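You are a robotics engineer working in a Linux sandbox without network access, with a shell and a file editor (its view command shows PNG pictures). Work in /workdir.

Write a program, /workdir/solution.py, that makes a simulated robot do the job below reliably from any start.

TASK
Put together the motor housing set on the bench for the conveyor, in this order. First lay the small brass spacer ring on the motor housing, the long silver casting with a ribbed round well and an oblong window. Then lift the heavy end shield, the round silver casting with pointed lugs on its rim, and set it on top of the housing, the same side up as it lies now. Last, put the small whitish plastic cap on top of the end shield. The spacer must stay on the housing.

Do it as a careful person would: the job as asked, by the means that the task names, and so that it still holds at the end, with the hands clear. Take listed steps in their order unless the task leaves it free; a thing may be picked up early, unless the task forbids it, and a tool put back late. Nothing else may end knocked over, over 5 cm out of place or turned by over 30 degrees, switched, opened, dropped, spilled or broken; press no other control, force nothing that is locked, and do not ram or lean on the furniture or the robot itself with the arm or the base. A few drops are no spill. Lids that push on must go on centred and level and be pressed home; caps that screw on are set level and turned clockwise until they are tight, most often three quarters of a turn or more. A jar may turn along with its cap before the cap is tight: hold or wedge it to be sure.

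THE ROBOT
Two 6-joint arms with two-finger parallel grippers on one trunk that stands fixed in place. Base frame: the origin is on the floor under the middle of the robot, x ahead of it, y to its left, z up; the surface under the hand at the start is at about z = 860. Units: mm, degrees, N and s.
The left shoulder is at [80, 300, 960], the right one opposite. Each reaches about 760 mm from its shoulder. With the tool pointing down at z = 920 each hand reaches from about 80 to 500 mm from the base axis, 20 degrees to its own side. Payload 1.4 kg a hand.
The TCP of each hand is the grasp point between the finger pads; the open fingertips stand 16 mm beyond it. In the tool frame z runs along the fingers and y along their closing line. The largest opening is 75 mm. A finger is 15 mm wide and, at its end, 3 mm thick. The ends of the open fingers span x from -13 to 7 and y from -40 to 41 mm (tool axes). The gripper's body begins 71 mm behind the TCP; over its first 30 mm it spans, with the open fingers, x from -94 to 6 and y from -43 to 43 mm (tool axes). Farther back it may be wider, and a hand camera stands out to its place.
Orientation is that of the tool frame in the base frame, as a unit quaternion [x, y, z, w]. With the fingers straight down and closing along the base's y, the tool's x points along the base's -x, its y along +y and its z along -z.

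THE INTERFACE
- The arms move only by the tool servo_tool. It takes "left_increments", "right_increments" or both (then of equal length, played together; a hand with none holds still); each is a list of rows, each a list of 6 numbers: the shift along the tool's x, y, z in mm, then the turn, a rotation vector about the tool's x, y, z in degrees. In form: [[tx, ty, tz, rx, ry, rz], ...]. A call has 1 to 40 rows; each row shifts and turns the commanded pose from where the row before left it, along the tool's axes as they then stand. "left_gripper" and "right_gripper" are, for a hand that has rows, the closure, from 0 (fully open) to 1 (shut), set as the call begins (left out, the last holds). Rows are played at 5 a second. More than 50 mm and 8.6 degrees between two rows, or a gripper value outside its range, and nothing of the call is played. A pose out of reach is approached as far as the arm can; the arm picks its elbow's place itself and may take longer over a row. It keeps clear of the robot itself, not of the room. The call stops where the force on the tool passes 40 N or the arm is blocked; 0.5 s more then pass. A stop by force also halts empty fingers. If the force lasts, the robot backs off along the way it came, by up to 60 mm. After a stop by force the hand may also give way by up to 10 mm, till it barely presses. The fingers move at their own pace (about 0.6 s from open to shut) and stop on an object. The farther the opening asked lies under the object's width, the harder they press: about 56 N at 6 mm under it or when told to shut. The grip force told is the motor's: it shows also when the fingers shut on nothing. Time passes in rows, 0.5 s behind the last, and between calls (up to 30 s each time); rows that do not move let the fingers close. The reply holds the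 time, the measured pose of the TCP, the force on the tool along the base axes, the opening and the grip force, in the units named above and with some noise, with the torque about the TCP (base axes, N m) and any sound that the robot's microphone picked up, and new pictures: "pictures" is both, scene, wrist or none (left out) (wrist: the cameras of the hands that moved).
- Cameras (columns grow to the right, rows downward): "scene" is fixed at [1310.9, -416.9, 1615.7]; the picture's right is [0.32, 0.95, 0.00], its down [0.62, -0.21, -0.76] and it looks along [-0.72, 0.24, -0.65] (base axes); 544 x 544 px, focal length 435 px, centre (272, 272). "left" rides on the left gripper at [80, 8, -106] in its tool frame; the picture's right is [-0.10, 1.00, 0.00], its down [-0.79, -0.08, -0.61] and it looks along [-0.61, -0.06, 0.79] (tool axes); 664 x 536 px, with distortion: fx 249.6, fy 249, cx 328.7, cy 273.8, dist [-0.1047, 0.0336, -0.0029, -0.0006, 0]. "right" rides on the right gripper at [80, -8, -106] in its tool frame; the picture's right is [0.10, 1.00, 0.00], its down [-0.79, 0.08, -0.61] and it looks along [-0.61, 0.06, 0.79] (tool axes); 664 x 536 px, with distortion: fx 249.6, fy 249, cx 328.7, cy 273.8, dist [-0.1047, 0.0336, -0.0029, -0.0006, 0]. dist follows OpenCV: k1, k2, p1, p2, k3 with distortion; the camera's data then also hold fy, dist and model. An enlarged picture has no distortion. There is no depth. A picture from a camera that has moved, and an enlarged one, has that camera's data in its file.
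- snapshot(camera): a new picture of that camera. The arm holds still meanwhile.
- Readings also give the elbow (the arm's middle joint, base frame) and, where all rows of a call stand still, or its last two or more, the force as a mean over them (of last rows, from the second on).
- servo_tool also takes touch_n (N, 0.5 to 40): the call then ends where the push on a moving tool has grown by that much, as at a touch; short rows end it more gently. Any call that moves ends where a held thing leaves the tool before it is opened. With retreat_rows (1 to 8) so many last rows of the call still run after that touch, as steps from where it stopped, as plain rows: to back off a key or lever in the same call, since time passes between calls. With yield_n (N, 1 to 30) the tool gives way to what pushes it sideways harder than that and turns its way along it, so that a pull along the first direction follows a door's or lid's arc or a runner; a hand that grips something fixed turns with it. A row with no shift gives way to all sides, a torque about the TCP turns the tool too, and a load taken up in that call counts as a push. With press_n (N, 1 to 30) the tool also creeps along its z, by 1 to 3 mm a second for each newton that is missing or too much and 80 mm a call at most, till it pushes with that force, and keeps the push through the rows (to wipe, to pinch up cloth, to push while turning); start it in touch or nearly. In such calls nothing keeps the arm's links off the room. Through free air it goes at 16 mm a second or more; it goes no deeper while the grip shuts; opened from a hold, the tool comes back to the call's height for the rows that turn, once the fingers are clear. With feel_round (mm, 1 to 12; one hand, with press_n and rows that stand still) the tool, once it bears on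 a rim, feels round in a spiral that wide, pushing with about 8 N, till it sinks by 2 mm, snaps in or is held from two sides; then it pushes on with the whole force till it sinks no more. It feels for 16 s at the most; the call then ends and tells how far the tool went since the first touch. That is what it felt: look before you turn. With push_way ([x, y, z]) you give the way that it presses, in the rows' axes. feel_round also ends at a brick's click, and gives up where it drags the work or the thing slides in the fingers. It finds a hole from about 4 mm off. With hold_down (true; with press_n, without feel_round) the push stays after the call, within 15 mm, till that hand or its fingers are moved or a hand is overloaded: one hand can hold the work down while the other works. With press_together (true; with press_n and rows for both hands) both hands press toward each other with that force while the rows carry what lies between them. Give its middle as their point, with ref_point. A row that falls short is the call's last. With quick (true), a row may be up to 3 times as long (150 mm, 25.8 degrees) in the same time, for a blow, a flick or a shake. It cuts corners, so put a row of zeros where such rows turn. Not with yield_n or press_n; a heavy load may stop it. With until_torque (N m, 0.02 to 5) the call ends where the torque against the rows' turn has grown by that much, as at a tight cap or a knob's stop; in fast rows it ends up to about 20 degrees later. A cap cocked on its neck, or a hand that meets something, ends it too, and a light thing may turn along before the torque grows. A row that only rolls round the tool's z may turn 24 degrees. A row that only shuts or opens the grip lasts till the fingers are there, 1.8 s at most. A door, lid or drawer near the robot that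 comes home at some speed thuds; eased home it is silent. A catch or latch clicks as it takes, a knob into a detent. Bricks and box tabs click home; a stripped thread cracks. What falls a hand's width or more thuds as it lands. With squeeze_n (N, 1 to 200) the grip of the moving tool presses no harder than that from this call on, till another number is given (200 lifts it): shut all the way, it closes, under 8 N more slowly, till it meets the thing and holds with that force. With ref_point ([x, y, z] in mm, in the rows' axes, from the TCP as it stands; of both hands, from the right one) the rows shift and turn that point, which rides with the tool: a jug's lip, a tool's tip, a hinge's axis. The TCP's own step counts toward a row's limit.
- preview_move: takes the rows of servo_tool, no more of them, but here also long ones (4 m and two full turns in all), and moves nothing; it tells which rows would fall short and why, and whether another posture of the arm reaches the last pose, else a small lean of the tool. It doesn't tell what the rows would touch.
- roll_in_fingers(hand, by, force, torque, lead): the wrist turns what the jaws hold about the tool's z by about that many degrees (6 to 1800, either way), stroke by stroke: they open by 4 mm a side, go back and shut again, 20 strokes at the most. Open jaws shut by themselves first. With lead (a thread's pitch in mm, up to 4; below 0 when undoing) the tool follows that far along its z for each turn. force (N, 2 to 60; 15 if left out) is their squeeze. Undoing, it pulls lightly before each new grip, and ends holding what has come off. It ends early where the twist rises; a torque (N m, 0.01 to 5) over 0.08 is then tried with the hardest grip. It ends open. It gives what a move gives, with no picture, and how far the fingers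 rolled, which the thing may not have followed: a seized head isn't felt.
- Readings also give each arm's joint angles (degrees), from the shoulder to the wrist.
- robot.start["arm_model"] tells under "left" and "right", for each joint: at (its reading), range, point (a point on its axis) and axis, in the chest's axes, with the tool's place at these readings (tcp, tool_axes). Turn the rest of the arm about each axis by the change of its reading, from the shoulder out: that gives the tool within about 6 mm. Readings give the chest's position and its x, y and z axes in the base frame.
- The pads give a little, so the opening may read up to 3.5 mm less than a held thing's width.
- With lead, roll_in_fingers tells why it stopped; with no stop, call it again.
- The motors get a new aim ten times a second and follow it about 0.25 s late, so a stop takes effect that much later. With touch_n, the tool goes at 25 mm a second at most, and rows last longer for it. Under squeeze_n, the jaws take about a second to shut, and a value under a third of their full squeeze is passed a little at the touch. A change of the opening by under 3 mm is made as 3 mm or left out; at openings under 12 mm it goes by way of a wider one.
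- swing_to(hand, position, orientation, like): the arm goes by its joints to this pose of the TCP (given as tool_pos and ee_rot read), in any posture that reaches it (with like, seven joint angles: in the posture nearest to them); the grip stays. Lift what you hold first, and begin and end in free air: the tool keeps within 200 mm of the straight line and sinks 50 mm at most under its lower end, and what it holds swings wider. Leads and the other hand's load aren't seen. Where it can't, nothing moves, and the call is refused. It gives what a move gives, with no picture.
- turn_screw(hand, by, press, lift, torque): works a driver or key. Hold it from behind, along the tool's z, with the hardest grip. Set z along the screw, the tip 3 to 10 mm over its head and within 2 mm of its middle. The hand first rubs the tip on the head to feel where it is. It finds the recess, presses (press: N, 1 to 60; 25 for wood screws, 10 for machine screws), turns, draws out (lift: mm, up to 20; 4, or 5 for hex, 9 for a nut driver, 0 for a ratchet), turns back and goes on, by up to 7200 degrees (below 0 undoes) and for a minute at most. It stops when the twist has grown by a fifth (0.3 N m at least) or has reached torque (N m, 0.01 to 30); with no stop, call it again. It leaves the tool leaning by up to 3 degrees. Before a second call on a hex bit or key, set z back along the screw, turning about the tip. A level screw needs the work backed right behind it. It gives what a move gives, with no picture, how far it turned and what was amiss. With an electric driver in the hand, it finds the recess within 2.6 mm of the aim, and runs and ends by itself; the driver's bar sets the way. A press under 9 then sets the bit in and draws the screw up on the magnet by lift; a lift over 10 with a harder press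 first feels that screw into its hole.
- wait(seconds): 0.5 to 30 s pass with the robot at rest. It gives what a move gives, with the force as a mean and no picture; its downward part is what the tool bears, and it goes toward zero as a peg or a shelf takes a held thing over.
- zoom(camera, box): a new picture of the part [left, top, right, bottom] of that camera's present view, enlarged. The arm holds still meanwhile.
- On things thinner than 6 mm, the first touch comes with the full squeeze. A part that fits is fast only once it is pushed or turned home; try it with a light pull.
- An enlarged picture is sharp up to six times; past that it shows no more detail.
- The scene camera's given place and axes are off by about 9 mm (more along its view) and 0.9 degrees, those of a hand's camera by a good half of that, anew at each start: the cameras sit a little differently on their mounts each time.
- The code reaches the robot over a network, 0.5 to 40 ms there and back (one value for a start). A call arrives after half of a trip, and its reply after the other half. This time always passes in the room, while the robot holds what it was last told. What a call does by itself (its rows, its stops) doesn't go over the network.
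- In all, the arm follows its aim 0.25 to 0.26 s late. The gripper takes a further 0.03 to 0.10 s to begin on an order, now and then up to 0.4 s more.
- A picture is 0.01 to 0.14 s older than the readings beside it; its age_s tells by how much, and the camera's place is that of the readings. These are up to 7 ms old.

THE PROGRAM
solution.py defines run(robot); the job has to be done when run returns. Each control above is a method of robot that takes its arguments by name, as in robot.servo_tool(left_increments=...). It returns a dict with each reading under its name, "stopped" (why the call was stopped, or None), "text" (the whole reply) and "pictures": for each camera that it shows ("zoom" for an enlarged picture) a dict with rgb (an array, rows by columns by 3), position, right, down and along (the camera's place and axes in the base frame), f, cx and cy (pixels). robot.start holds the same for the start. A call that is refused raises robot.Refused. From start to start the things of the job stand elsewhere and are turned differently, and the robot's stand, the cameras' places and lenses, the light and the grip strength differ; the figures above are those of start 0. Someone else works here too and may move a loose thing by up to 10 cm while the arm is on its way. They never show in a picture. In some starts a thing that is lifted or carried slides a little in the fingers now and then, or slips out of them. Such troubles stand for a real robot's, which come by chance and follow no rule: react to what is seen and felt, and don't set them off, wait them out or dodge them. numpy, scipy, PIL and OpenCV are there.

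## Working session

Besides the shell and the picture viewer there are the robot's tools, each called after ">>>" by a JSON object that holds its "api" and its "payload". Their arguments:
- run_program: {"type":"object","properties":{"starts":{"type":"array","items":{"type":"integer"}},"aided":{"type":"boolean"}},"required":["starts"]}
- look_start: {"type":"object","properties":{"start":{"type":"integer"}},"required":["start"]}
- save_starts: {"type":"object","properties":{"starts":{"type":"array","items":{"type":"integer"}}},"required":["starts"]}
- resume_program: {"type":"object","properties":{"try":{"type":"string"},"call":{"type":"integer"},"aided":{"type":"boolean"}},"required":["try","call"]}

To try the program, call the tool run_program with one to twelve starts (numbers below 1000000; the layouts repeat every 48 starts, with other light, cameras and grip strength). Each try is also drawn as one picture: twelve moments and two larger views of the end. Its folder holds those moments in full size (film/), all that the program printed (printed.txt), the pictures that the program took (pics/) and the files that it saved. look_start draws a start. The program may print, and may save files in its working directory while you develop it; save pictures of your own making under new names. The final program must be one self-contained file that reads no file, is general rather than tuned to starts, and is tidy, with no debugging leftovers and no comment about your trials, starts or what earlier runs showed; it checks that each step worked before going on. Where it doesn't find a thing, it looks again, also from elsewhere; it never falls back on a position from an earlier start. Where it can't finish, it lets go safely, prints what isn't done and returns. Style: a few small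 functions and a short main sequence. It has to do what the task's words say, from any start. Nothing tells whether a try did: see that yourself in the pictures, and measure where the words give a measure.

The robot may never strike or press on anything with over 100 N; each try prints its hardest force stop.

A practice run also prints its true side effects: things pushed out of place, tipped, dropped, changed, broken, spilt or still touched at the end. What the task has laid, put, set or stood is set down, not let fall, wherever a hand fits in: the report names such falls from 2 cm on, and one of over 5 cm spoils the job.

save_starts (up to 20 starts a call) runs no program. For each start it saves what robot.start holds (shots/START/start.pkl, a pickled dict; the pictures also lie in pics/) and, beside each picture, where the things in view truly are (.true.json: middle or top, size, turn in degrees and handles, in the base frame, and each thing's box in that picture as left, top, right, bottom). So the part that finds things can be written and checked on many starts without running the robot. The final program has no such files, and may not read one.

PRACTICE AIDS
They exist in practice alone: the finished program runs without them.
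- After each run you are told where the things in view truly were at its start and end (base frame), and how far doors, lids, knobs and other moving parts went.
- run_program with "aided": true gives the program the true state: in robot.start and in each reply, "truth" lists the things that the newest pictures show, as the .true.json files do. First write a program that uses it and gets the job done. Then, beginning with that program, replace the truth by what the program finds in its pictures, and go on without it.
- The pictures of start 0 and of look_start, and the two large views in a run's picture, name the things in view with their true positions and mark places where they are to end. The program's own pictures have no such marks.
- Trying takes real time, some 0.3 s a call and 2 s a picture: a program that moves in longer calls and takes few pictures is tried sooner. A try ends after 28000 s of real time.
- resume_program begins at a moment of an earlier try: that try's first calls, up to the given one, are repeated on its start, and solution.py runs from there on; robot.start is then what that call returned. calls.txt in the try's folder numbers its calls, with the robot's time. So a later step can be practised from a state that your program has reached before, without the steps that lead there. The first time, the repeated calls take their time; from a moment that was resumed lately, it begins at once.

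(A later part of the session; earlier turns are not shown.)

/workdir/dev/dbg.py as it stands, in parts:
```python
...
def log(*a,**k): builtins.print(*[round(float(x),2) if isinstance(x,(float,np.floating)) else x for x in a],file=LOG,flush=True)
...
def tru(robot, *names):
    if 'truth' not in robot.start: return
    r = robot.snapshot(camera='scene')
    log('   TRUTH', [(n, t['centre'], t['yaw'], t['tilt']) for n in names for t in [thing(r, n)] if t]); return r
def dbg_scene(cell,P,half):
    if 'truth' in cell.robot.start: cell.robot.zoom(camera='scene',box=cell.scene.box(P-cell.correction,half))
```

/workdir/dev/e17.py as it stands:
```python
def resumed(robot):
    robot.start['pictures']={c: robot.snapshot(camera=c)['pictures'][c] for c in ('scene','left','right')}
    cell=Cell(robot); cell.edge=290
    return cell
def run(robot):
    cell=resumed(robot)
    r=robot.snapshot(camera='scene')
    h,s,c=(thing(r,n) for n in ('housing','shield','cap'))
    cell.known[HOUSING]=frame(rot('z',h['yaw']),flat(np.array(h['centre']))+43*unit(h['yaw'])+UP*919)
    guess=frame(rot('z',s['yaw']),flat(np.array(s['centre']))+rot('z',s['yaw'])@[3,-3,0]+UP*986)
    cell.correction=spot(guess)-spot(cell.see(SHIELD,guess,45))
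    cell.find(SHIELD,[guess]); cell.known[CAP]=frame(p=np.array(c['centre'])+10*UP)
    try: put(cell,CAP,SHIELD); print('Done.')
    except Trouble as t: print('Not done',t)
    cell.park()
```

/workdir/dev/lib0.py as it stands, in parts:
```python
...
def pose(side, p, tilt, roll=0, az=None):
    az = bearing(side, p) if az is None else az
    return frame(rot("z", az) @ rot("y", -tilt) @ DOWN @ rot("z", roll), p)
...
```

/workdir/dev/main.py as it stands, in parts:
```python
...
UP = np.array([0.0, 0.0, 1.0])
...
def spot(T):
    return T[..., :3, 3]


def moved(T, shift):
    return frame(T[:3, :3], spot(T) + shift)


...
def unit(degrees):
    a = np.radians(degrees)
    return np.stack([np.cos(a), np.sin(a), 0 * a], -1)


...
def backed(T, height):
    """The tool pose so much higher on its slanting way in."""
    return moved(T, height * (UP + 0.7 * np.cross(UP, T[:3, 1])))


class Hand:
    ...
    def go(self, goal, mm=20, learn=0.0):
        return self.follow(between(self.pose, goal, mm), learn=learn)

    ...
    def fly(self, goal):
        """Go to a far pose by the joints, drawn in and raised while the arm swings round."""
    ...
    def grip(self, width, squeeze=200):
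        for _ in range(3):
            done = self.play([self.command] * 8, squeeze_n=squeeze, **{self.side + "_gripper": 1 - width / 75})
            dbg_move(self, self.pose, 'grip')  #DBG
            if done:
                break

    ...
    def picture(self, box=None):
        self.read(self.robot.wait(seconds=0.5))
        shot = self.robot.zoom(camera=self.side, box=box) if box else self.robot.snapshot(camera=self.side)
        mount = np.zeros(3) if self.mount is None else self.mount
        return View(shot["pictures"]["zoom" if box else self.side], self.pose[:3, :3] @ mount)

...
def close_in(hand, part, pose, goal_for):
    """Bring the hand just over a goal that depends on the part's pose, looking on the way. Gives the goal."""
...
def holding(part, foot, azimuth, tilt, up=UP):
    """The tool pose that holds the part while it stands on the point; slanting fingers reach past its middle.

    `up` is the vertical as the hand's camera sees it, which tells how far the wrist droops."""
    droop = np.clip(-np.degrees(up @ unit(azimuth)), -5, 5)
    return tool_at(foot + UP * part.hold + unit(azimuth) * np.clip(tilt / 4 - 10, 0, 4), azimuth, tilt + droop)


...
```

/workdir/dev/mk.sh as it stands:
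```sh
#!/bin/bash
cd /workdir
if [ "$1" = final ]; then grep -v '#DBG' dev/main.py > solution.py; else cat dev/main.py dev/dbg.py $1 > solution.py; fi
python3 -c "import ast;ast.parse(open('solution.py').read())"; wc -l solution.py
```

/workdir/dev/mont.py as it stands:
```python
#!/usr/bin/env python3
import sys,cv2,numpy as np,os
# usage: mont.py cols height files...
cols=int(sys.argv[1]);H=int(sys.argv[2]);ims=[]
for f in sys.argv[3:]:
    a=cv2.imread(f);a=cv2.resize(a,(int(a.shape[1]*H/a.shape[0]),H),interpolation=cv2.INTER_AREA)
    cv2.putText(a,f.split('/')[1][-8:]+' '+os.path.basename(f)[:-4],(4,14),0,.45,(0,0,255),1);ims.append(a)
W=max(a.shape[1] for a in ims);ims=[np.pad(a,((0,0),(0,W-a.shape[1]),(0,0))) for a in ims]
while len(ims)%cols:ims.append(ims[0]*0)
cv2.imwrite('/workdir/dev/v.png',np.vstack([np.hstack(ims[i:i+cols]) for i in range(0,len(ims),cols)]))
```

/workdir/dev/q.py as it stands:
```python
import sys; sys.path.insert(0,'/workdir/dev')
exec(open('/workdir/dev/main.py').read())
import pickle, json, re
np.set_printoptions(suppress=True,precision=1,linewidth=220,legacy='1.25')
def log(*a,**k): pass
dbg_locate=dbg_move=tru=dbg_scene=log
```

```bash
cd /workdir; cat > dev/lc.sh <<'E'
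#!/bin/bash
grep -v "LOC\|VIA" /workdir/runs/$1/log.txt | awk '/PLAN cap/{p=1} p' | sed -e 's/ ff \[[^]]*\]//' -e 's/ rot \[[^]]*\]//' | cut -c1-${3:-170} | head -${2:-60}
E
chmod +x dev/lc.sh; dev/lc.sh 053_start42 90
```

```text
PLAN cap 113.73 left 56 -11.33 -2.65 [760.7 316.3 860. ] [661.1 112.2 986. ]
  t=296.1 l  goal [ 652.3  335.4 1037.9] err [-2.2 -5.  -6.2] lag 9 dq [-0.   1.5 -3.   0.5  0.3  0. ] F [-5.0, -0.6, -0.9] w 75.0 g 0.0 
  t=297.4 l  goal [697.1 327.5 972.9] err [-2.3 -4.6 -3.1] lag 10 dq [-0.2  1.7 -3.2  0.3  0.9 -0.4] F [-11.3, -1.0, -2.0] w 75.0 g 0.0 
  t=298.2 l  goal [697.1 327.5 972.9] err [-1.   0.4 -2.5] lag 8 dq [ 0.1  1.6 -3.3  1.   0.5 -0.2] F [-15.1, -1.4, -3.5] w 75.0 g 0.1 
  t=298.9 l  goal [697.1 327.5 972.9] err [-0.4 -0.7 -0.6] lag 7 dq [ 0.1  1.6 -3.2  1.   0.1 -0. ] F [-9.2, -0.3, -1.0] w 75.0 g 0.1 
mount left [ 0.9  1.8 -4.1] 0.95
CLOSE cap 85 play [-0.  4.  0.] shift [-1.6 -0.1  9.6] corr [-5.  -0.1 -4.3]
  t=303.8 l  goal [726.5 321.9 937.5] err [-0.1 -0.8 -0.3] lag 10 dq [-0.2  1.7 -3.4  0.5  0.2 -0.3] F [-10.2, -0.4, -0.7] w 75.0 g 0.1 
CLOSE cap 40 play [-0.2  2.6  0. ] shift [-1.  -2.8  3.8] corr [-1.6 -0.1 -1.2]
  t=307.2 l  goal [733.8 317.7 929.3] err [ 1.  -0.4  2.3] lag 4 dq [-0.2  2.1 -4.1  2.2  0.6 -0.1] F [-16.1, -1.0, -1.5] w 75.0 g 0.1 
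  t=307.9 l  goal [733.8 317.7 929.3] err [ 0.8 -0.   1.8] lag 5 dq [-0.1  2.2 -4.1  2.7  0.3  0.3] F [-3.4, 0.9, 0.5] w 75.0 g 0.0 
  t=308.6 l  goal [733.8 317.7 929.3] err [-0.6  0.1 -0.2] lag 6 dq [-0.1  2.3 -4.   2.5  0.2  0.3] F [-8.1, 0.2, -0.6] w 75.0 g 0.1 
  t=310.9 l grip goal [733.3 317.9 929.1] err [0. 0. 0.] lag 6 dq [-0.1  2.3 -3.9  2.5  0.2  0.3] F [-6.5, 0.1, 0.1] w 62.0 g 0.1 
  t=312.9 l  goal [753.1 314.3 895.3] err [-1.9  4.2 -1.6] lag 9 dq [-0.5  3.4 -6.   4.   0.1  0.3] F [-10.8, 0.6, 0.2] w 61.7 g 0.0 
  t=315.2 l grip goal [749.1 314.3 891.6] err [0. 0. 0.] lag 6 dq [-0.2  3.3 -5.9  3.1  0.2  0.3] F [-10.8, 0.0, -0.3] w 40.9 g 0.0 
  t=317.7 l grip goal [750.8 313.5 890.3] err [0. 0. 0.] lag 4 dq [-0.1  3.  -5.9  3.8  0.2  0.3] F [4.1, 0.2, 2.2] w 36.0 g 14.5 
  t=319.3 l  goal [753.1 314.3 926.3] err [ -6.3  -1.1 -10.3] lag 6 dq [ 0.   4.4 -9.2  4.5 -0.1  0.2] F [-12.5, -0.9, -1.3] w 36.0 g 14.9 
  t=321.4 l  goal [646.8 363.2 993. ] err [ 1.3  0.6 -6.2] lag 9 dq [ 0.2 -0.4 -0.9  0.8 -0.1  0.3] F [8.4, 0.3, -0.6] w 36.0 g 14.4 
  t=324.5 l  goal [ 600.1  134.4 1098.8] err [-1.9 -1.3 -5.5] lag 6 dq [-0.1  1.1 -2.2  0.5  0.6 -0.1] F [-10.0, 3.1, -7.4] w 36.0 g 14.7 
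  t=325.2 l  goal [ 600.2  134.4 1098.8] err [ 0.3 -0.5 -2.5] lag 16 dq [ 0.1 -0.2 -2.   0.2  0.7  0.1] F [1.6, -1.0, 1.0] w 36.0 g 14.7 
  t=326.0 l  goal [ 600.2  134.4 1098.8] err [-0.2  0.1 -2.4] lag 14 dq [ 0.1 -0.  -2.   0.4  0.7  0.1] F [-0.5, -0.1, -1.7] w 36.0 g 14.2 
  t=326.7 l  goal [ 600.2  134.4 1098.8] err [-0.4 -0.4 -0.7] lag 18 dq [ 0.1  0.2 -3.1  1.   0.6 -0. ] F [-0.6, 0.4, -2.4] w 36.0 g 14.3 
CLOSE end shield 85 play [1.7 2.9 1.1] shift [-4.8 -2.9 12.2] corr [-3.   3.2 -3.6]
  t=329.8 l  goal [ 624.9  120.8 1065.9] err [-0.1 -0.8  2.3] lag 6 dq [-0.1  1.2 -1.4 -0.   0.8 -0.1] F [5.8, -1.8, 3.9] w 36.0 g 14.4 
  t=330.5 l  goal [ 624.9  120.8 1065.9] err [ 0.6 -0.6  0.2] lag 5 dq [ 0.   0.7 -1.5  0.3  0.6 -0.1] F [2.6, 0.4, 1.0] w 36.0 g 14.4 
CLOSE end shield 40 play [1.8 2.8 1.4] shift [-1.3 -1.3  0.6] corr [-1.6  1.8 -1.7]
  t=333.2 l  goal [ 631.6  116.6 1054.5] err [-0.9  0.2  4.5] lag 7 dq [ 0.   1.8 -2.4  0.6  0.5 -0.2] F [-1.1, 0.7, 1.4] w 36.0 g 14.2 
  t=334.0 l  goal [ 631.6  116.6 1054.5] err [-0.8  0.3  1.7] lag 6 dq [ 0.   1.9 -2.8  1.2  0.4 -0. ] F [-0.4, -0.1, 0.9] w 36.0 g 14.5 
  t=335.5 l  goal [ 646.   111.4 1032.5] err [-1.1  0.4 -2.5] lag 9 dq [-0.1  1.8 -3.2  0.5  0.9  0.2] F [-3.9, 1.7, -1.6] w 36.0 g 14.3 
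  t=337.6 l  goal [ 650.   109.9 1008.5] err [ 2.8 -1.   8.5] lag 14 dq [-0.1  1.9 -1.3  1.   0.7  0.3] F [0.5, -0.9, 3.5] w 36.0 g 14.2 
  t=340.0 l grip goal [ 652.   109.3 1013.1] err [0. 0. 0.] lag 10 dq [-0.   1.8 -1.7  1.   0.6  0.1] F [-3.5, 1.2, 1.1] w 62.0 g 0.1 
  t=341.9 l  goal [ 622.4  120.1 1058.1] err [ 1.5 -0.4 -4.2] lag 11 dq [ 0.2 -0.2 -1.6  1.1  0.4  0.5] F [5.1, -1.2, 1.2] w 62.0 g 0.0 
  t=344.2 l grip goal [ 623.   120.3 1052.9] err [0. 0. 0.] lag 12 dq [ 0.2 -0.1 -1.8  0.9  0.3  0.5] F [2.5, -1.0, 0.1] w 75.0 g 0.1 
STAND UP
  t=349.1 l grip goal [ 621.8  120.5 1051.4] err [0. 0. 0.] lag 13 dq [ 0.2  0.2 -2.4  1.2  0.3  0.5] F [5.6, -1.4, 0.4] w 62.0 g 0.0 
  t=351.1 l  goal [ 650.   109.9 1026.5] err [-0.7 -0.1 -3. ] lag 9 dq [-0.1  1.8 -3.5  1.1  0.8  0.4] F [-8.3, 2.6, -2.8] w 62.0 g 0.0 
  t=355.2 l grip goal [ 652.4  109.2 1025.1] err [0. 0. 0.] lag 6 dq [-0.1  1.3 -2.6  1.2  0.8  0.2] F [-2.5, 1.2, 0.4] w 35.6 g 13.6 
  t=357.5 l  goal [ 629.3  117.4 1020.5] err [ 4.6 -1.5  5. ] lag 5 dq [ 0.2  0.2 -1.4  1.6  0.3  0.1] F [5.8, -1.7, 2.7] w 35.6 g 13.5 
  t=359.1 l  goal [ 650.   109.9 1044.5] err [-1.2  0.4 -2.5] lag 6 dq [ 0.   2.2 -4.2  2.1  0.4  0.1] F [-8.5, 2.3, -4.6] w 35.6 g 13.7 
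  t=360.0 l  goal [ 646.   111.4 1032.5] err [ 0.5 -0.7 -5.9] lag 15 dq [ 0.1 -0.2 -1.7  0.2  0.3  0.5] F [8.7, -3.0, 3.1] w 35.6 g 13.3 
  t=361.9 l  goal [ 650.   109.9 1008.5] err [ 8.2 -3.3 15.4] lag 15 dq [ 0.2  1.3 -1.2  3.1  0.1  0.6] F [6.9, -2.1, 4.5] w 35.6 g 13.5 
  t=363.3 l grip goal [ 659.4  107.2 1025.3] err [0. 0. 0.] lag 17 dq [ 0.1  1.4 -1.5  3.8  0.1  0.6] F [0.4, -0.3, -0.5] w 61.4 g 0.1  ODD row 1 (row 1: the arm can't ta
  t=365.4 l grip goal [ 659.4  107.1 1025.3] err [0. 0. 0.] lag 17 dq [ 0.1  1.4 -1.5  3.8  0.1  0.6] F [0.0, -0.5, 0.3] w 61.4 g 0.1 
  t=367.3 l  goal [ 629.8  117.8 1070.3] err [-3.3  0.6 -4.7] lag 13 dq [  0.3   3.6 -10.2   9.4  -0.    0.5] F [9.5, -3.2, 2.0] w 61.4 g 0.1 
  t=369.7 l grip goal [ 625.7  119.7 1063.1] err [0. 0. 0.] lag 15 dq [  0.3   3.9 -11.1   9.9  -0.1   0.5] F [5.6, -1.5, 0.9] w 74.4 g 0.0 
  t=373.0 l  goal [ 295.1  300.  1166.8] err [-13.7   5.6 -21.1] lag 30 dq [ -2.6   9.3 -14.3   8.3   3.   -1.2] F [-0.2, -0.5, -0.8] w 74.4 g 0.1 
RESYNC
  t=375.0 l  goal [ 295.1  300.  1166.8] err [ 4.3 -0.6 -2.5] lag 3 dq [-0.4 -0.3 -0.3  0.6  0.8 -0.4] F [-1.9, -0.2, -3.8] w 74.4 g 0.1 
OFF cap [18.6 -5.  20. ]
   TRUTH [('cap', [677.0, 106.0, 996.0], 95.0, 0), ('shield', [659.0, 116.0, 962.0], -17.0, 0), ('housing', [712.0, 120.0, 899.0], -179.0, 0)]
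  t=379.7 l  goal [ 315.6  135.2 1107.4] err [-0.1 -1.1 -1.1] lag 3 dq [ 0.  -0.3 -0.2  0.4  0.2 -0. ] F [-4.1, 2.3, -6.2] w 74.4 g 0.1 
  t=384.7 l  goal [ 295.1  300.  1166.8] err [-2.1 -1.6  3. ] lag 6 dq [ 0.4 -1.   0.2  0.1  0.2 -0.2] F [1.3, -2.2, 2.0] w 74.4 g 0.1 
stopover 136.25 [480.  30. 860.] direct 83.62
PLAN cap 83.62 left 56 -2.71 -12.64 [680. 107. 986.] [661.4 112.  986. ]
  t=396.9 l  goal [ 576.3  144.7 1163.7] err [ 4.4 -2.2 -3.6] lag 5 dq [ 0.1 -2.1  3.  -1.7  0.   0.5] F [5.2, -1.4, 2.8] w 74.4 g 0.1 
  t=398.2 l  goal [ 619.1  129.1 1098.7] err [-1.1  1.2  0.5] lag 4 dq [-0.1 -0.3  1.  -0.2  0.6  0.5] F [5.9, -0.3, 4.9] w 74.4 g 0.1 
CLOSE cap 85 play [ 1.4  2.9 -0. ] shift [-4.  -6.7 10.7] corr [-3.5  1.7 -3.5]
  t=402.0 l  goal [ 644.7  111.6 1064.5] err [-2.7 -0.4  2.9] lag 7 dq [ 0.2 -0.3  1.8 -1.3  0.3 -0. ] F [-7.1, 2.7, -2.4] w 74.4 g 0.1 
  t=402.7 l  goal [ 644.7  111.6 1064.5] err [-1.4  0.3  1.3] lag 8 dq [ 0.4 -0.   1.3 -0.9 -0.2  0.1] F [0.7, -0.9, 1.9] w 74.4 g 0.1 
CLOSE cap 40 play [ 0.8  1.4 -0. ] shift [-1.   2.8  2.8] corr [-0.9  0.5 -0.8]
  t=406.0 l  goal [ 651.5  111.6 1055.2] err [-0.  -0.8 -0.7] lag 6 dq [ 0.5 -0.2  0.4  0.1  0.1  0.4] F [-12.0, 3.1, -5.0] w 74.4 g 0.2 
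  t=408.3 l grip goal [ 651.4  111.  1055.3] err [0. 0. 0.] lag 6 dq [ 0.5 -0.   0.3  0.1 -0.   0.4] F [-7.9, 1.8, -3.3] w 61.4 g 0.1 
  t=410.3 l  goal [ 670.   104.9 1021.2] err [0.  0.8 2. ] lag 6 dq [ 0.2 -0.   0.6 -0.8  0.8  0.1] F [-6.7, 1.8, -2.7] w 61.4 g 0.0 
  t=412.6 l grip goal [ 670.1  105.4 1023.1] err [0. 0. 0.] lag 6 dq [ 0.3  0.   0.4 -0.6  0.6  0.1] F [-8.1, 2.2, -2.9] w 40.6 g 0.1 
  t=415.1 l grip goal [ 670.2  105.2 1023.2] err [0. 0. 0.] lag 6 dq [ 0.3 -0.   0.5 -0.7  0.6  0.1] F [-8.2, 2.7, 0.2] w 36.0 g 8.8 
  t=416.5 l  goal [ 670.   104.9 1052.2] err [1.3 0.3 1.5] lag 6 dq [ 0.2 -0.7  1.7 -0.5  0.7  0.1] F [-11.6, 3.2, -5.9] w 36.0 g 8.3 
  t=417.6 l  goal [ 621.3  105.2 1038. ] err [ 0.1 -0.2  2.5] lag 6 dq [ 0.2 -1.5  2.1 -1.5  0.3 -0.1] F [11.0, -3.4, 3.2] w 36.0 g 7.7 
  t=419.1 l  goal [ 605.2  144.4 1098.8] err [1.8 0.  1.6] lag 7 dq [ 0.5 -0.2  0.6  0.4 -0.3  0.7] F [7.2, -2.8, 3.0] w 36.0 g 8.7 
  t=419.8 l  goal [ 594.1  147.4 1098.8] err [-0.5  0.  -6.7] lag 13 dq [ 0.5 -1.9  1.3 -1.  -0.2  0.5] F [11.9, -2.6, 5.6] w 36.0 g 8.3 
  t=420.5 l  goal [ 594.1  147.4 1098.8] err [ 0.3  0.6 -2.2] lag 15 dq [ 0.5 -1.9  1.  -1.  -0.3  0.2] F [-1.2, -0.3, -2.8] w 36.0 g 8.2 
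  t=421.3 l  goal [ 594.1  147.4 1098.8] err [ 0.1  0.4 -1.9] lag 15 dq [ 0.4 -2.   1.  -1.1 -0.1 -0.1] F [0.5, -0.2, -1.6] w 36.0 g 8.6 
CLOSE end shield 85 play [1.5 3.2 0.3] shift [-5.  -1.6 12.3] corr [-3.6  2.1 -3.7]
  t=424.4 l  goal [ 616.4  130.  1066.1] err [-2.   0.1  4.7] lag 6 dq [ 0.1 -0.1  1.6 -1.5  0.5 -0.2] F [-2.6, 1.4, 1.0] w 36.0 g 8.2 
  t=425.2 l  goal [ 616.4  130.  1066.1] err [-0.5 -0.1  1.9] lag 7 dq [ 0.1 -0.2  1.6 -1.4  0.7 -0.3] F [-4.1, 2.0, 0.3] w 36.0 g 8.8 
  t=425.9 l  goal [ 616.4  130.  1066.1] err [-0.   0.4  0.1] lag 5 dq [ 0.1 -0.2  1.4 -1.2  0.3 -0.2] F [-4.6, 1.5, 0.2] w 36.0 g 7.9 
CLOSE end shield 40 play [1.4 2.8 0.7] shift [-1.5 -2.8  0.3] corr [-1.7  1.2 -1.7]
  t=428.5 l  goal [ 622.2  123.  1054.3] err [-0.3 -0.5 -1.6] lag 4 dq [ 0.2 -0.2  0.4 -1.1  0.5 -0.4] F [-8.3, 2.7, -5.0] w 36.0 g 7.9 
  t=430.1 l  goal [ 635.5  115.3 1032.3] err [-0.1 -0.5  2.5] lag 4 dq [ 0.2  0.   0.4 -1.   0.5  0.1] F [-12.4, 3.0, -4.0] w 36.0 g 8.4 
  t=432.0 l  goal [ 639.2  113.2 1015.3] err [ 2.2 -1.3  7. ] lag 12 dq [0.2 0.3 1.1 0.1 0.3 0.4] F [2.6, -0.4, 2.9] w 36.0 g 7.8 
  t=434.3 l grip goal [ 641.5  111.8 1020.9] err [0. 0. 0.] lag 11 dq [0.2 0.1 1.1 0.1 0.4 0.4] F [-2.0, -0.4, 0.4] w 62.0 g 0.0 
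  t=436.3 l  goal [ 614.2  127.5 1065.9] err [ 1.4  0.3 -0.5] lag 10 dq [ 0.5 -1.5  0.9  0.1 -0.4  0.5] F [5.2, -1.7, 1.4] w 62.0 g 0.1 
  t=438.6 l grip goal [ 615.5  127.9 1065.4] err [0. 0. 0.] lag 10 dq [ 0.5 -1.6  1.1 -0.1 -0.2  0.4] F [5.1, -1.8, 1.8] w 75.0 g 0.1 
  t=443.9 l  goal [ 295.1  300.  1166.8] err [ 0.1  0.2 -0.3] lag 5 dq [ 0.5 -0.7  0.4  0.4  0.4 -0.1] F [-0.8, -1.6, -3.6] w 75.0 g 0.1 
OFF cap [-8.4  2.2 20. ]
   TRUTH [('cap', [649.0, 114.0, 996.0], 85.0, 0), ('shield', [659.0, 116.0, 962.0], -17.0, 0), ('housing', [712.0, 120.0, 899.0], -179.0, 0)]
PRINT Done.
```

```bash
cd /workdir; cat > dev/e18.py <<'E'
def pick(cell, hand, part, azimuth, tilt):
    def grasp_for(pose):
        return holding(part, spot(pose) - UP * part.height, azimuth, tilt, pose[:3, 2])
    def look():
        dbg_scene(cell, spot(cell.known[part])-30*unit(azimuth), 70); hand.picture([230,150,430,312]); tru(cell.robot,'cap')
    hand.fly(backed(grasp_for(cell.known[part]), 150))
    grasp = close_in(hand, part, cell.known[part], grasp_for)
    hand.grip(62)
    hand.go(moved(grasp, -6 * UP), 6)
    look()
    hand.grip(41)
    look()
    hand.grip(0, part.squeeze)
    look()
    hand.go(moved(grasp, 25 * UP), 8)
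    look()
    raise SystemExit
E
cat dev/e17.py dev/e18.py | sed 's/except Trouble as t/except (Trouble,SystemExit) as t/; s/^    cell.park()$/    pass/' > dev/e.tmp; dev/mk.sh dev/e.tmp
```

```text
1070 solution.py
```

>>> {"api": "resume_program", "payload": {"try": "050_start42", "call": 179, "aided": true}}

```text
start 42: the program ran to its end; ended at 323 s after 52 calls; force stops 0; side effects: blanking cap is still touched; picture: runs/054_start42/film.png
truly, at the start (base frame, mm): twelve millimetre brass spacer middle [464.0, 333.0, 866.0], turned -145.0 degrees; motor housing middle [712.0, 120.0, 899.0], turned -178.0 degrees; end shield middle [563.0, -281.0, 884.0], turned 28.0 degrees; blanking cap middle [760.0, 315.0, 870.0], turned 104.0 degrees
truly, at the end (base frame, mm): motor housing middle [712.0, 120.0, 899.0], turned -179.0 degrees; end shield middle [659.0, 116.0, 962.0], turned -17.0 degrees; blanking cap middle [754.0, 314.0, 891.0], turned 105.0 degrees; ball bearing middle [920.0, 383.0, 872.0], turned -70.0 degrees; bearing tray middle [962.0, 430.0, 877.0], turned -90.0 degrees; heater start button middle [980.0, 610.0, 926.0], slid to -0.0 (shut 0.0, open 4.0); kitchen scale middle [790.0, 700.0, 869.0], turned -90.0 degrees; mains switch middle [1145.0, 310.0, 947.0], turned to 45.0 degrees (shut -45.0, open 45.0); end zone switch middle [1145.0, 205.0, 947.0], turned to 0.0 degrees (shut -45.0, open 45.0)
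truly, parts that move: heater start button slides from 0 (shut) to 4 (open) mm: -0 at the start, -0 to -0 on the way, -0 at the end; mains switch turns from -45 (shut) to 45 (open) degrees: 45 at the start, 45 to 45 on the way, 45 at the end; end zone switch turns from -45 (shut) to 45 (open) degrees: 0 at the start, 0 to 0 on the way, 0 at the end
Not done
```

```bash
cd /workdir; dev/lc.sh 054_start42 40 | tail -12; python3 dev/mont.py 4 440 $(ls runs/054_start42/pics/*zoom.png | tail -8)
```

```text
  t=307.5 l  goal [733.8 318.  929.8] err [-0.7 -0.7  2.2] lag 5 dq [-0.1  2.5 -4.8  2.8  0.4 -0.1] F [-16.7, -1.1, -1.2] w 75.0 g 0.0 
  t=308.2 l  goal [733.8 318.  929.8] err [-0.9 -0.1 -0.6] lag 6 dq [-0.1  2.4 -4.2  2.6  0.3 -0. ] F [-11.9, -0.1, -0.3] w 75.0 g 0.1 
  t=310.6 l grip goal [732.2 317.4 927.5] err [0. 0. 0.] lag 5 dq [-0.   2.4 -4.3  2.5  0.4 -0. ] F [-9.7, -0.3, -0.3] w 62.0 g 0.1 
  t=312.5 l  goal [753.1 314.6 895.8] err [-2.9  3.9 -3.2] lag 7 dq [-0.4  3.3 -6.1  3.7  0.1  0.2] F [-12.3, -0.4, -0.8] w 61.7 g 0.1 
   TRUTH [('cap', [760.0, 315.0, 870.0], 104.0, 0)]
  t=316.0 l grip goal [750.3 315.7 892.8] err [0. 0. 0.] lag 6 dq [-0.2  3.3 -5.9  3.6  0.2  0.2] F [-6.2, -0.1, 1.5] w 40.9 g 0.0 
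   TRUTH [('cap', [761.0, 318.0, 870.0], 104.0, 0)]
  t=319.6 l grip goal [750.3 315.2 892.4] err [0. 0. 0.] lag 6 dq [-0.2  3.1 -5.6  3.4  0.3  0.2] F [-4.0, 0.9, 1.9] w 36.0 g 14.2 
   TRUTH [('cap', [760.0, 315.0, 870.0], 105.0, 0)]
  t=322.3 l  goal [753.1 314.6 926.8] err [ -7.   -0.2 -13.9] lag 8 dq [ -0.1   4.8 -10.5   5.4   0.1   0.7] F [-17.5, -0.4, -1.8] w 36.0 g 15.3 
   TRUTH [('cap', [754.0, 314.0, 891.0], 105.0, 1)]
PRINT Not done 
```

View /workdir/dev/v.png

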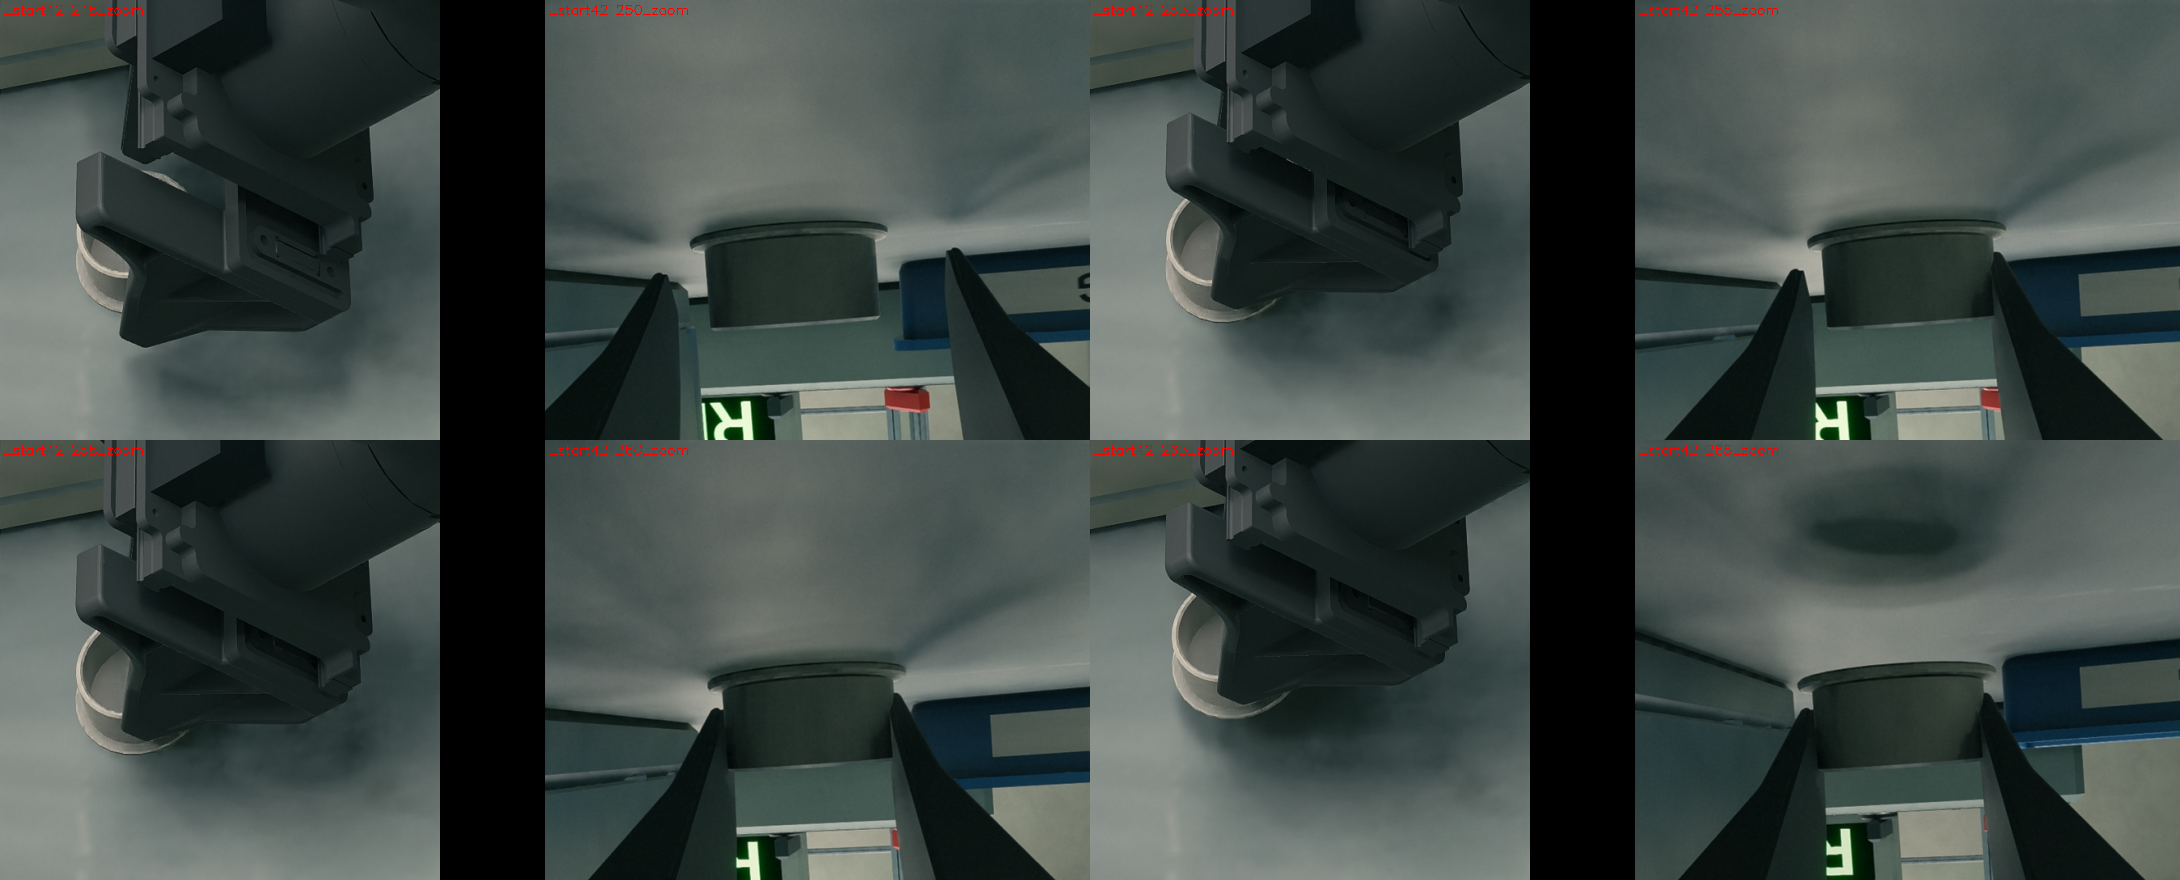

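```bash
cd /workdir; grep -B2 "STAND UP" runs/053_start42/log.txt | cut -c1-250; ls runs/053_start42/*.pkl; grep -c "STAND UP" runs/04[89]*/log.txt runs/050*/log.txt | grep -v ":0"; cat dev/l2.py
```

```text
  t=344.2 l grip goal [ 623.   120.3 1052.9] err [0. 0. 0.] rot [0. 0. 0.] ff [0. 0. 0.] lag 12 dq [ 0.2 -0.1 -1.8  0.9  0.3  0.5] F [2.5, -1.0, 0.1] w 75.0 g 0.1 
 LOC 9 cap from [ 499.  176. 1040.] at [ 669.9  105.5 1021.2] d [10.4 -0.9  1.9] lean 3.27 yaw 0.04 score 0.39 hub 0.32 [0.22, 0.04, 0.08, 0.38, 0.08, 0.39, 0.02]
STAND UP
runs/053_start42/loc006.pkl
runs/053_start42/loc009.pkl
runs/053_start42/loc013.pkl
runs/053_start42/loc016.pkl
runs/048_start110/log.txt:1
runs/048_start120/log.txt:1
runs/048_start36/log.txt:1
runs/050_start42/log.txt:1
runs/050_start90/log.txt:1
exec(open('/workdir/dev/q.py').read())
P={p.name:p for p in (SPACER,CAP,SHIELD,HOUSING)}
last={}
def dbg_locate(view,part,guess,pose,score,hub,fits,radius): last.update(pose=pose,score=score,hub=hub,fits=[round(float(f[0]),2) for f in fits])
def draw(raw,view,part,poses,tag):
    im=raw[0]['rgb'][:,:,::-1].copy()
    m=part.edges if part.marks is None else np.hstack([part.edges,part.marks])
    for T,c in zip(poses,((255,128,0),(0,0,255))):
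        for p in view.project(carried(T,m[0])): cv2.circle(im,(int(round(p[0])),int(round(p[1]))),1,c,-1)
    cv2.putText(im,tag,(4,im.shape[0]-8),0,0.55,(0,255,255),1); return im
if __name__=='__main__':
  ims=[]
  for f in sys.argv[1:]:
    raw,name,guess,radius=pickle.load(open(f,'rb')); v=View(*raw); r=locate(v,P[name],guess,radius)
    tag=f"{f.split('start')[1][:-4]} {last['score']:.2f} {last['hub']:.2f}"; print(tag,name,r is not None,spot(last['pose'])-spot(guess),last['fits'])
    im=draw(raw,v,P[name],[guess,last['pose']],tag); ims.append(cv2.resize(im,(664,536)))
  ims+=[ims[0]*0]*(-len(ims)%2)
  cv2.imwrite('/workdir/dev/v.png',np.vstack([np.hstack(ims[i:i+2]) for i in range(0,len(ims),2)]))
```

```bash
cd /workdir; for n in 048_start110 048_start120 048_start36 050_start90; do grep -B1 "STAND UP" runs/$n/log.txt | head -1 | cut -c1-200; done; python3 dev/l2.py runs/053_start42/loc009.pkl runs/053_start42/loc016.pkl $(for n in 048_start110 048_start120 048_start36 050_start90; do k=$(grep -B1 "STAND UP" runs/$n/log.txt | head -1 | awk '{print $2}'); printf "runs/$n/loc%03d.pkl " $k; done)
```

```text
 LOC 47 cap from [ 506.  132. 1042.] at [ 664.8   64.9 1008.5] d [ 3.1 -4.5 -0.3] lean 1.87 yaw 0.01 score 0.41 hub 0.38 [0.41, 0.2, 0.16, 0.25, 0.2, 0.41, 0.25]
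 LOC 45 cap from [ 516.  172. 1047.] at [ 681.5  108.8 1012.2] d [3.1 2.8 1. ] lean 1.1 yaw -0.01 score 0.42 hub 0.46 [0.42, 0.21, 0.16, 0.13, 0.12, 0.42, 0.24]
 LOC 35 cap from [ 502.  150. 1043.] at [ 658.2   86.3 1010.9] d [-3.7 -2.3  1.9] lean 3.55 yaw -0.02 score 0.45 hub 0.44 [0.19, 0.12, 0.13, 0.16, 0.15, 0.45, 0.09]
 LOC 42 cap from [ 508.  180. 1047.] at [ 676.1  108.9 1021.9] d [ 9.4 -0.5  3.2] lean 3.02 yaw 0.04 score 0.44 hub 0.43 [0.19, 0.17, 0.2, 0.14, 0.05, 0.44, 0.14]
42/loc009 0.39 0.32 cap False [10.4 -0.9  1.9] [0.22, 0.04, 0.08, 0.38, 0.08, 0.39, 0.02]
42/loc016 0.47 0.48 cap True [0.8 3.9 2.6] [0.47, -0.04, 0.11, 0.06, 0.09, 0.47, 0.31]
110/loc047 0.41 0.38 cap False [ 3.1 -4.5 -0.3] [0.41, 0.2, 0.16, 0.25, 0.2, 0.41, 0.25]
120/loc045 0.42 0.46 cap False [3.1 2.8 1. ] [0.42, 0.21, 0.16, 0.13, 0.12, 0.42, 0.24]
36/loc035 0.45 0.44 cap False [-3.7 -2.3  1.9] [0.19, 0.12, 0.13, 0.16, 0.15, 0.45, 0.09]
90/loc042 0.44 0.43 cap False [ 9.4 -0.5  3.2] [0.19, 0.17, 0.2, 0.14, 0.05, 0.44, 0.14]
```

View /workdir/dev/v.png

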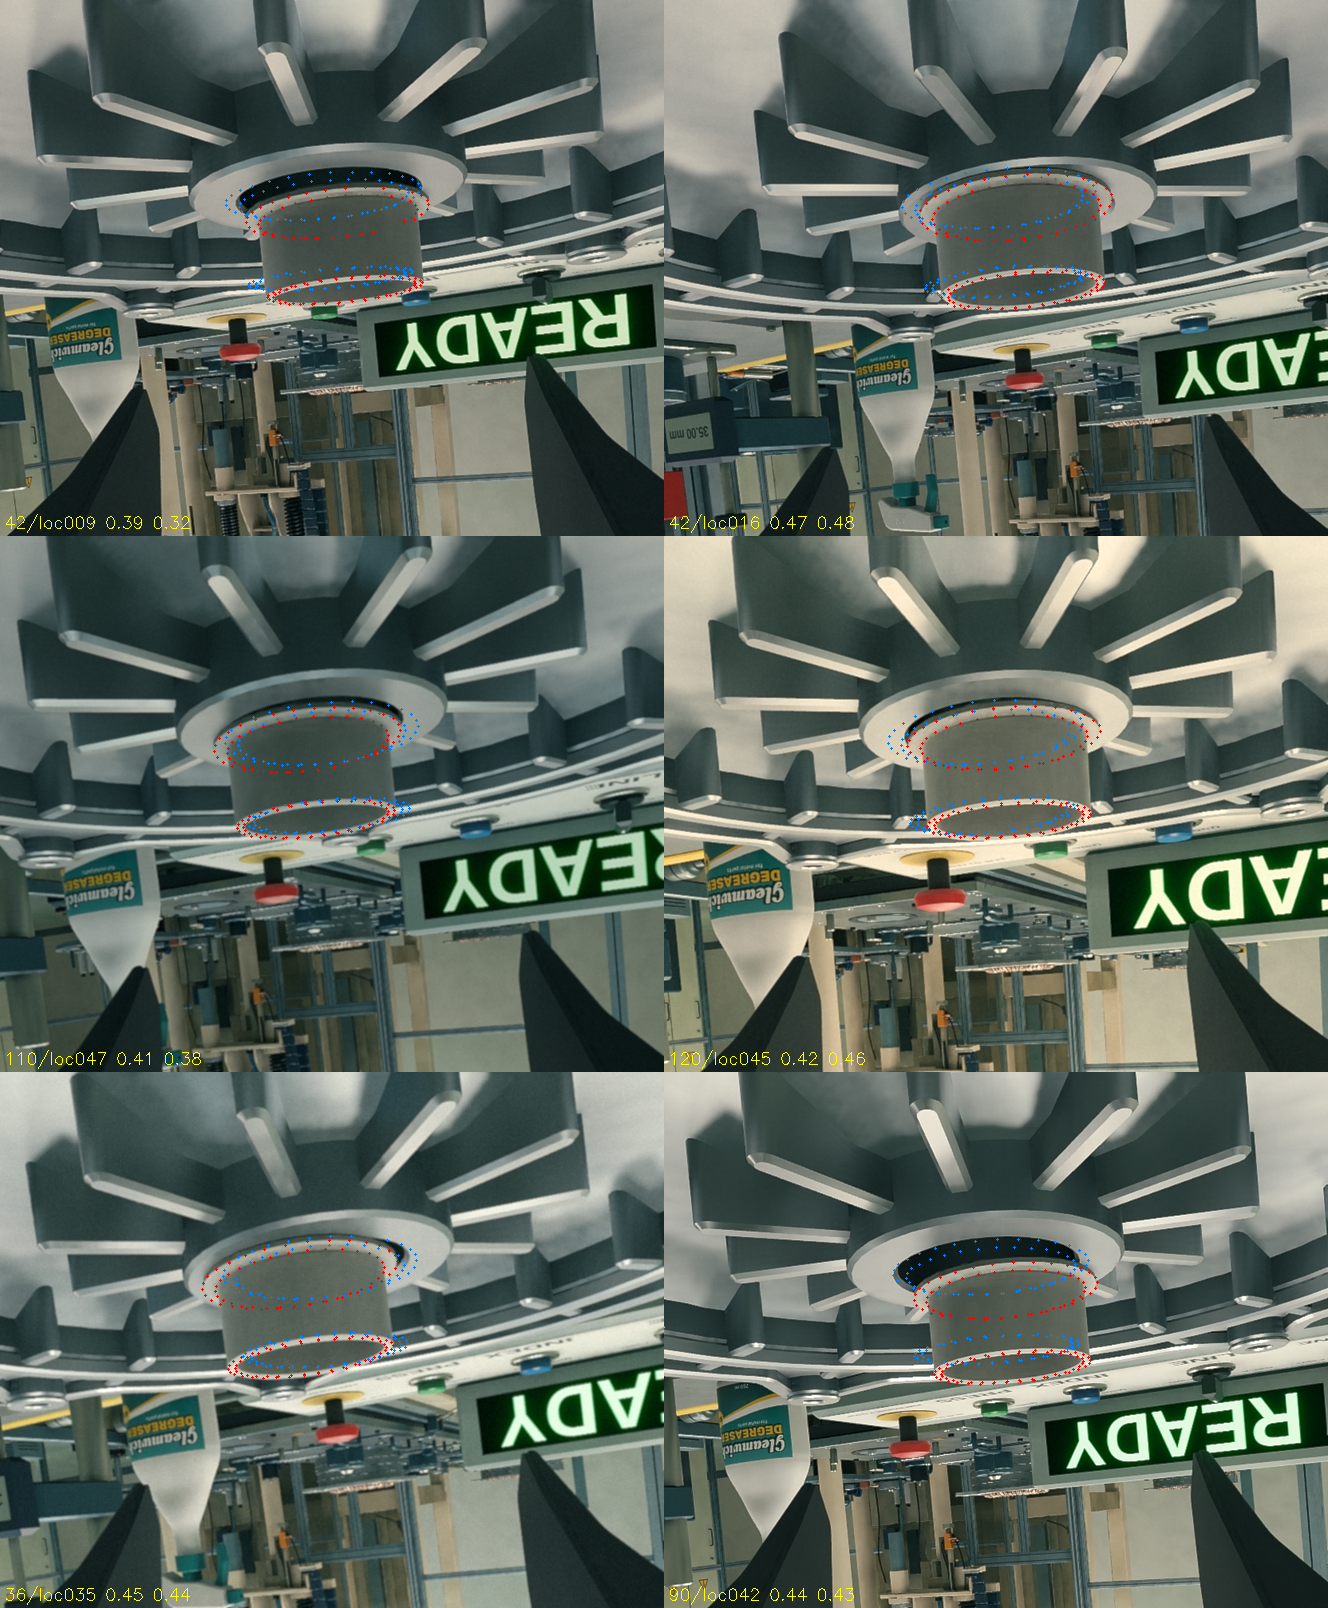

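```bash
cd /workdir; grep -B1 "STAND UP" runs/04[4-9]*/log.txt runs/050_start42/log.txt | grep LOC | cut -c1-220; echo; for f in runs/048*/log.txt runs/050*/log.txt; do grep -A1 "grip goal.*w 7[45]" $f | grep "LOC [0-9]* \(cap\|spacer\)" ; done | sed -e 's/.*LOC [0-9]* \(\w*\) from.* d \(\[[^]]*\]\) lean \(\S*\) yaw \S* score \(\S*\).*/\4 \1 \3 \2/' | sort | awk 'NR<=14 || NR%6==0'
```

```text
runs/048_start110/log.txt- LOC 47 cap from [ 506.  132. 1042.] at [ 664.8   64.9 1008.5] d [ 3.1 -4.5 -0.3] lean 1.87 yaw 0.01 score 0.41 hub 0.38 [0.41, 0.2, 0.16, 0.25, 0.2, 0.41, 0.25]
runs/048_start120/log.txt- LOC 45 cap from [ 516.  172. 1047.] at [ 681.5  108.8 1012.2] d [3.1 2.8 1. ] lean 1.1 yaw -0.01 score 0.42 hub 0.46 [0.42, 0.21, 0.16, 0.13, 0.12, 0.42, 0.24]
runs/048_start36/log.txt- LOC 35 cap from [ 502.  150. 1043.] at [ 658.2   86.3 1010.9] d [-3.7 -2.3  1.9] lean 3.55 yaw -0.02 score 0.45 hub 0.44 [0.19, 0.12, 0.13, 0.16, 0.15, 0.45, 0.09]
runs/050_start42/log.txt- LOC 39 cap from [ 503.  174. 1048.] at [ 680.   100.9 1021.9] d [18.8 -5.4  3.5] lean 2.58 yaw 0.03 score 0.42 hub 0.4 [0.2, 0.42, 0.15, 0.16, 0.1, 0.42, 0.24]

0.41 cap 1.87 [ 3.1 -4.5 -0.3]
0.42 cap 1.1 [3.1 2.8 1. ]
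0.42 cap 2.58 [18.8 -5.4  3.5]
0.44 cap 3.02 [ 9.4 -0.5  3.2]
0.45 cap 3.55 [-3.7 -2.3  1.9]
0.46 cap 2.62 [-3.1  3.8 -1.4]
0.46 cap 3.09 [-4.2  0.8  0.6]
0.46 cap 3.24 [-0.6 -2.3 -0.3]
0.47 cap 3.46 [ 2.3 -1.3 -0. ]
0.47 cap 3.95 [-1.1 -0.6  1.3]
0.48 cap 3.85 [0.9 2.1 2.8]
0.5 cap 1.5 [ 3.1 -1.4 -2.5]
0.5 cap 3.14 [0.5 1.2 0.6]
0.52 cap 2.76 [1.6 2.3 1.9]
0.54 cap 2.72 [1.1 2.1 0.7]
0.59 spacer 2.66 [ 4.5 -2.9 -5.5]
0.66 spacer 3.38 [-1.9  0.2 -6.1]
0.72 spacer 2.77 [-4.  -2.  -5.9]
0.78 spacer 3.46 [-2.1  2.2 -4.6]
0.82 spacer 1.64 [-3.6 -1.6 -4.1]
0.89 spacer 5.29 [ 2.2  0.  -4.3]
```

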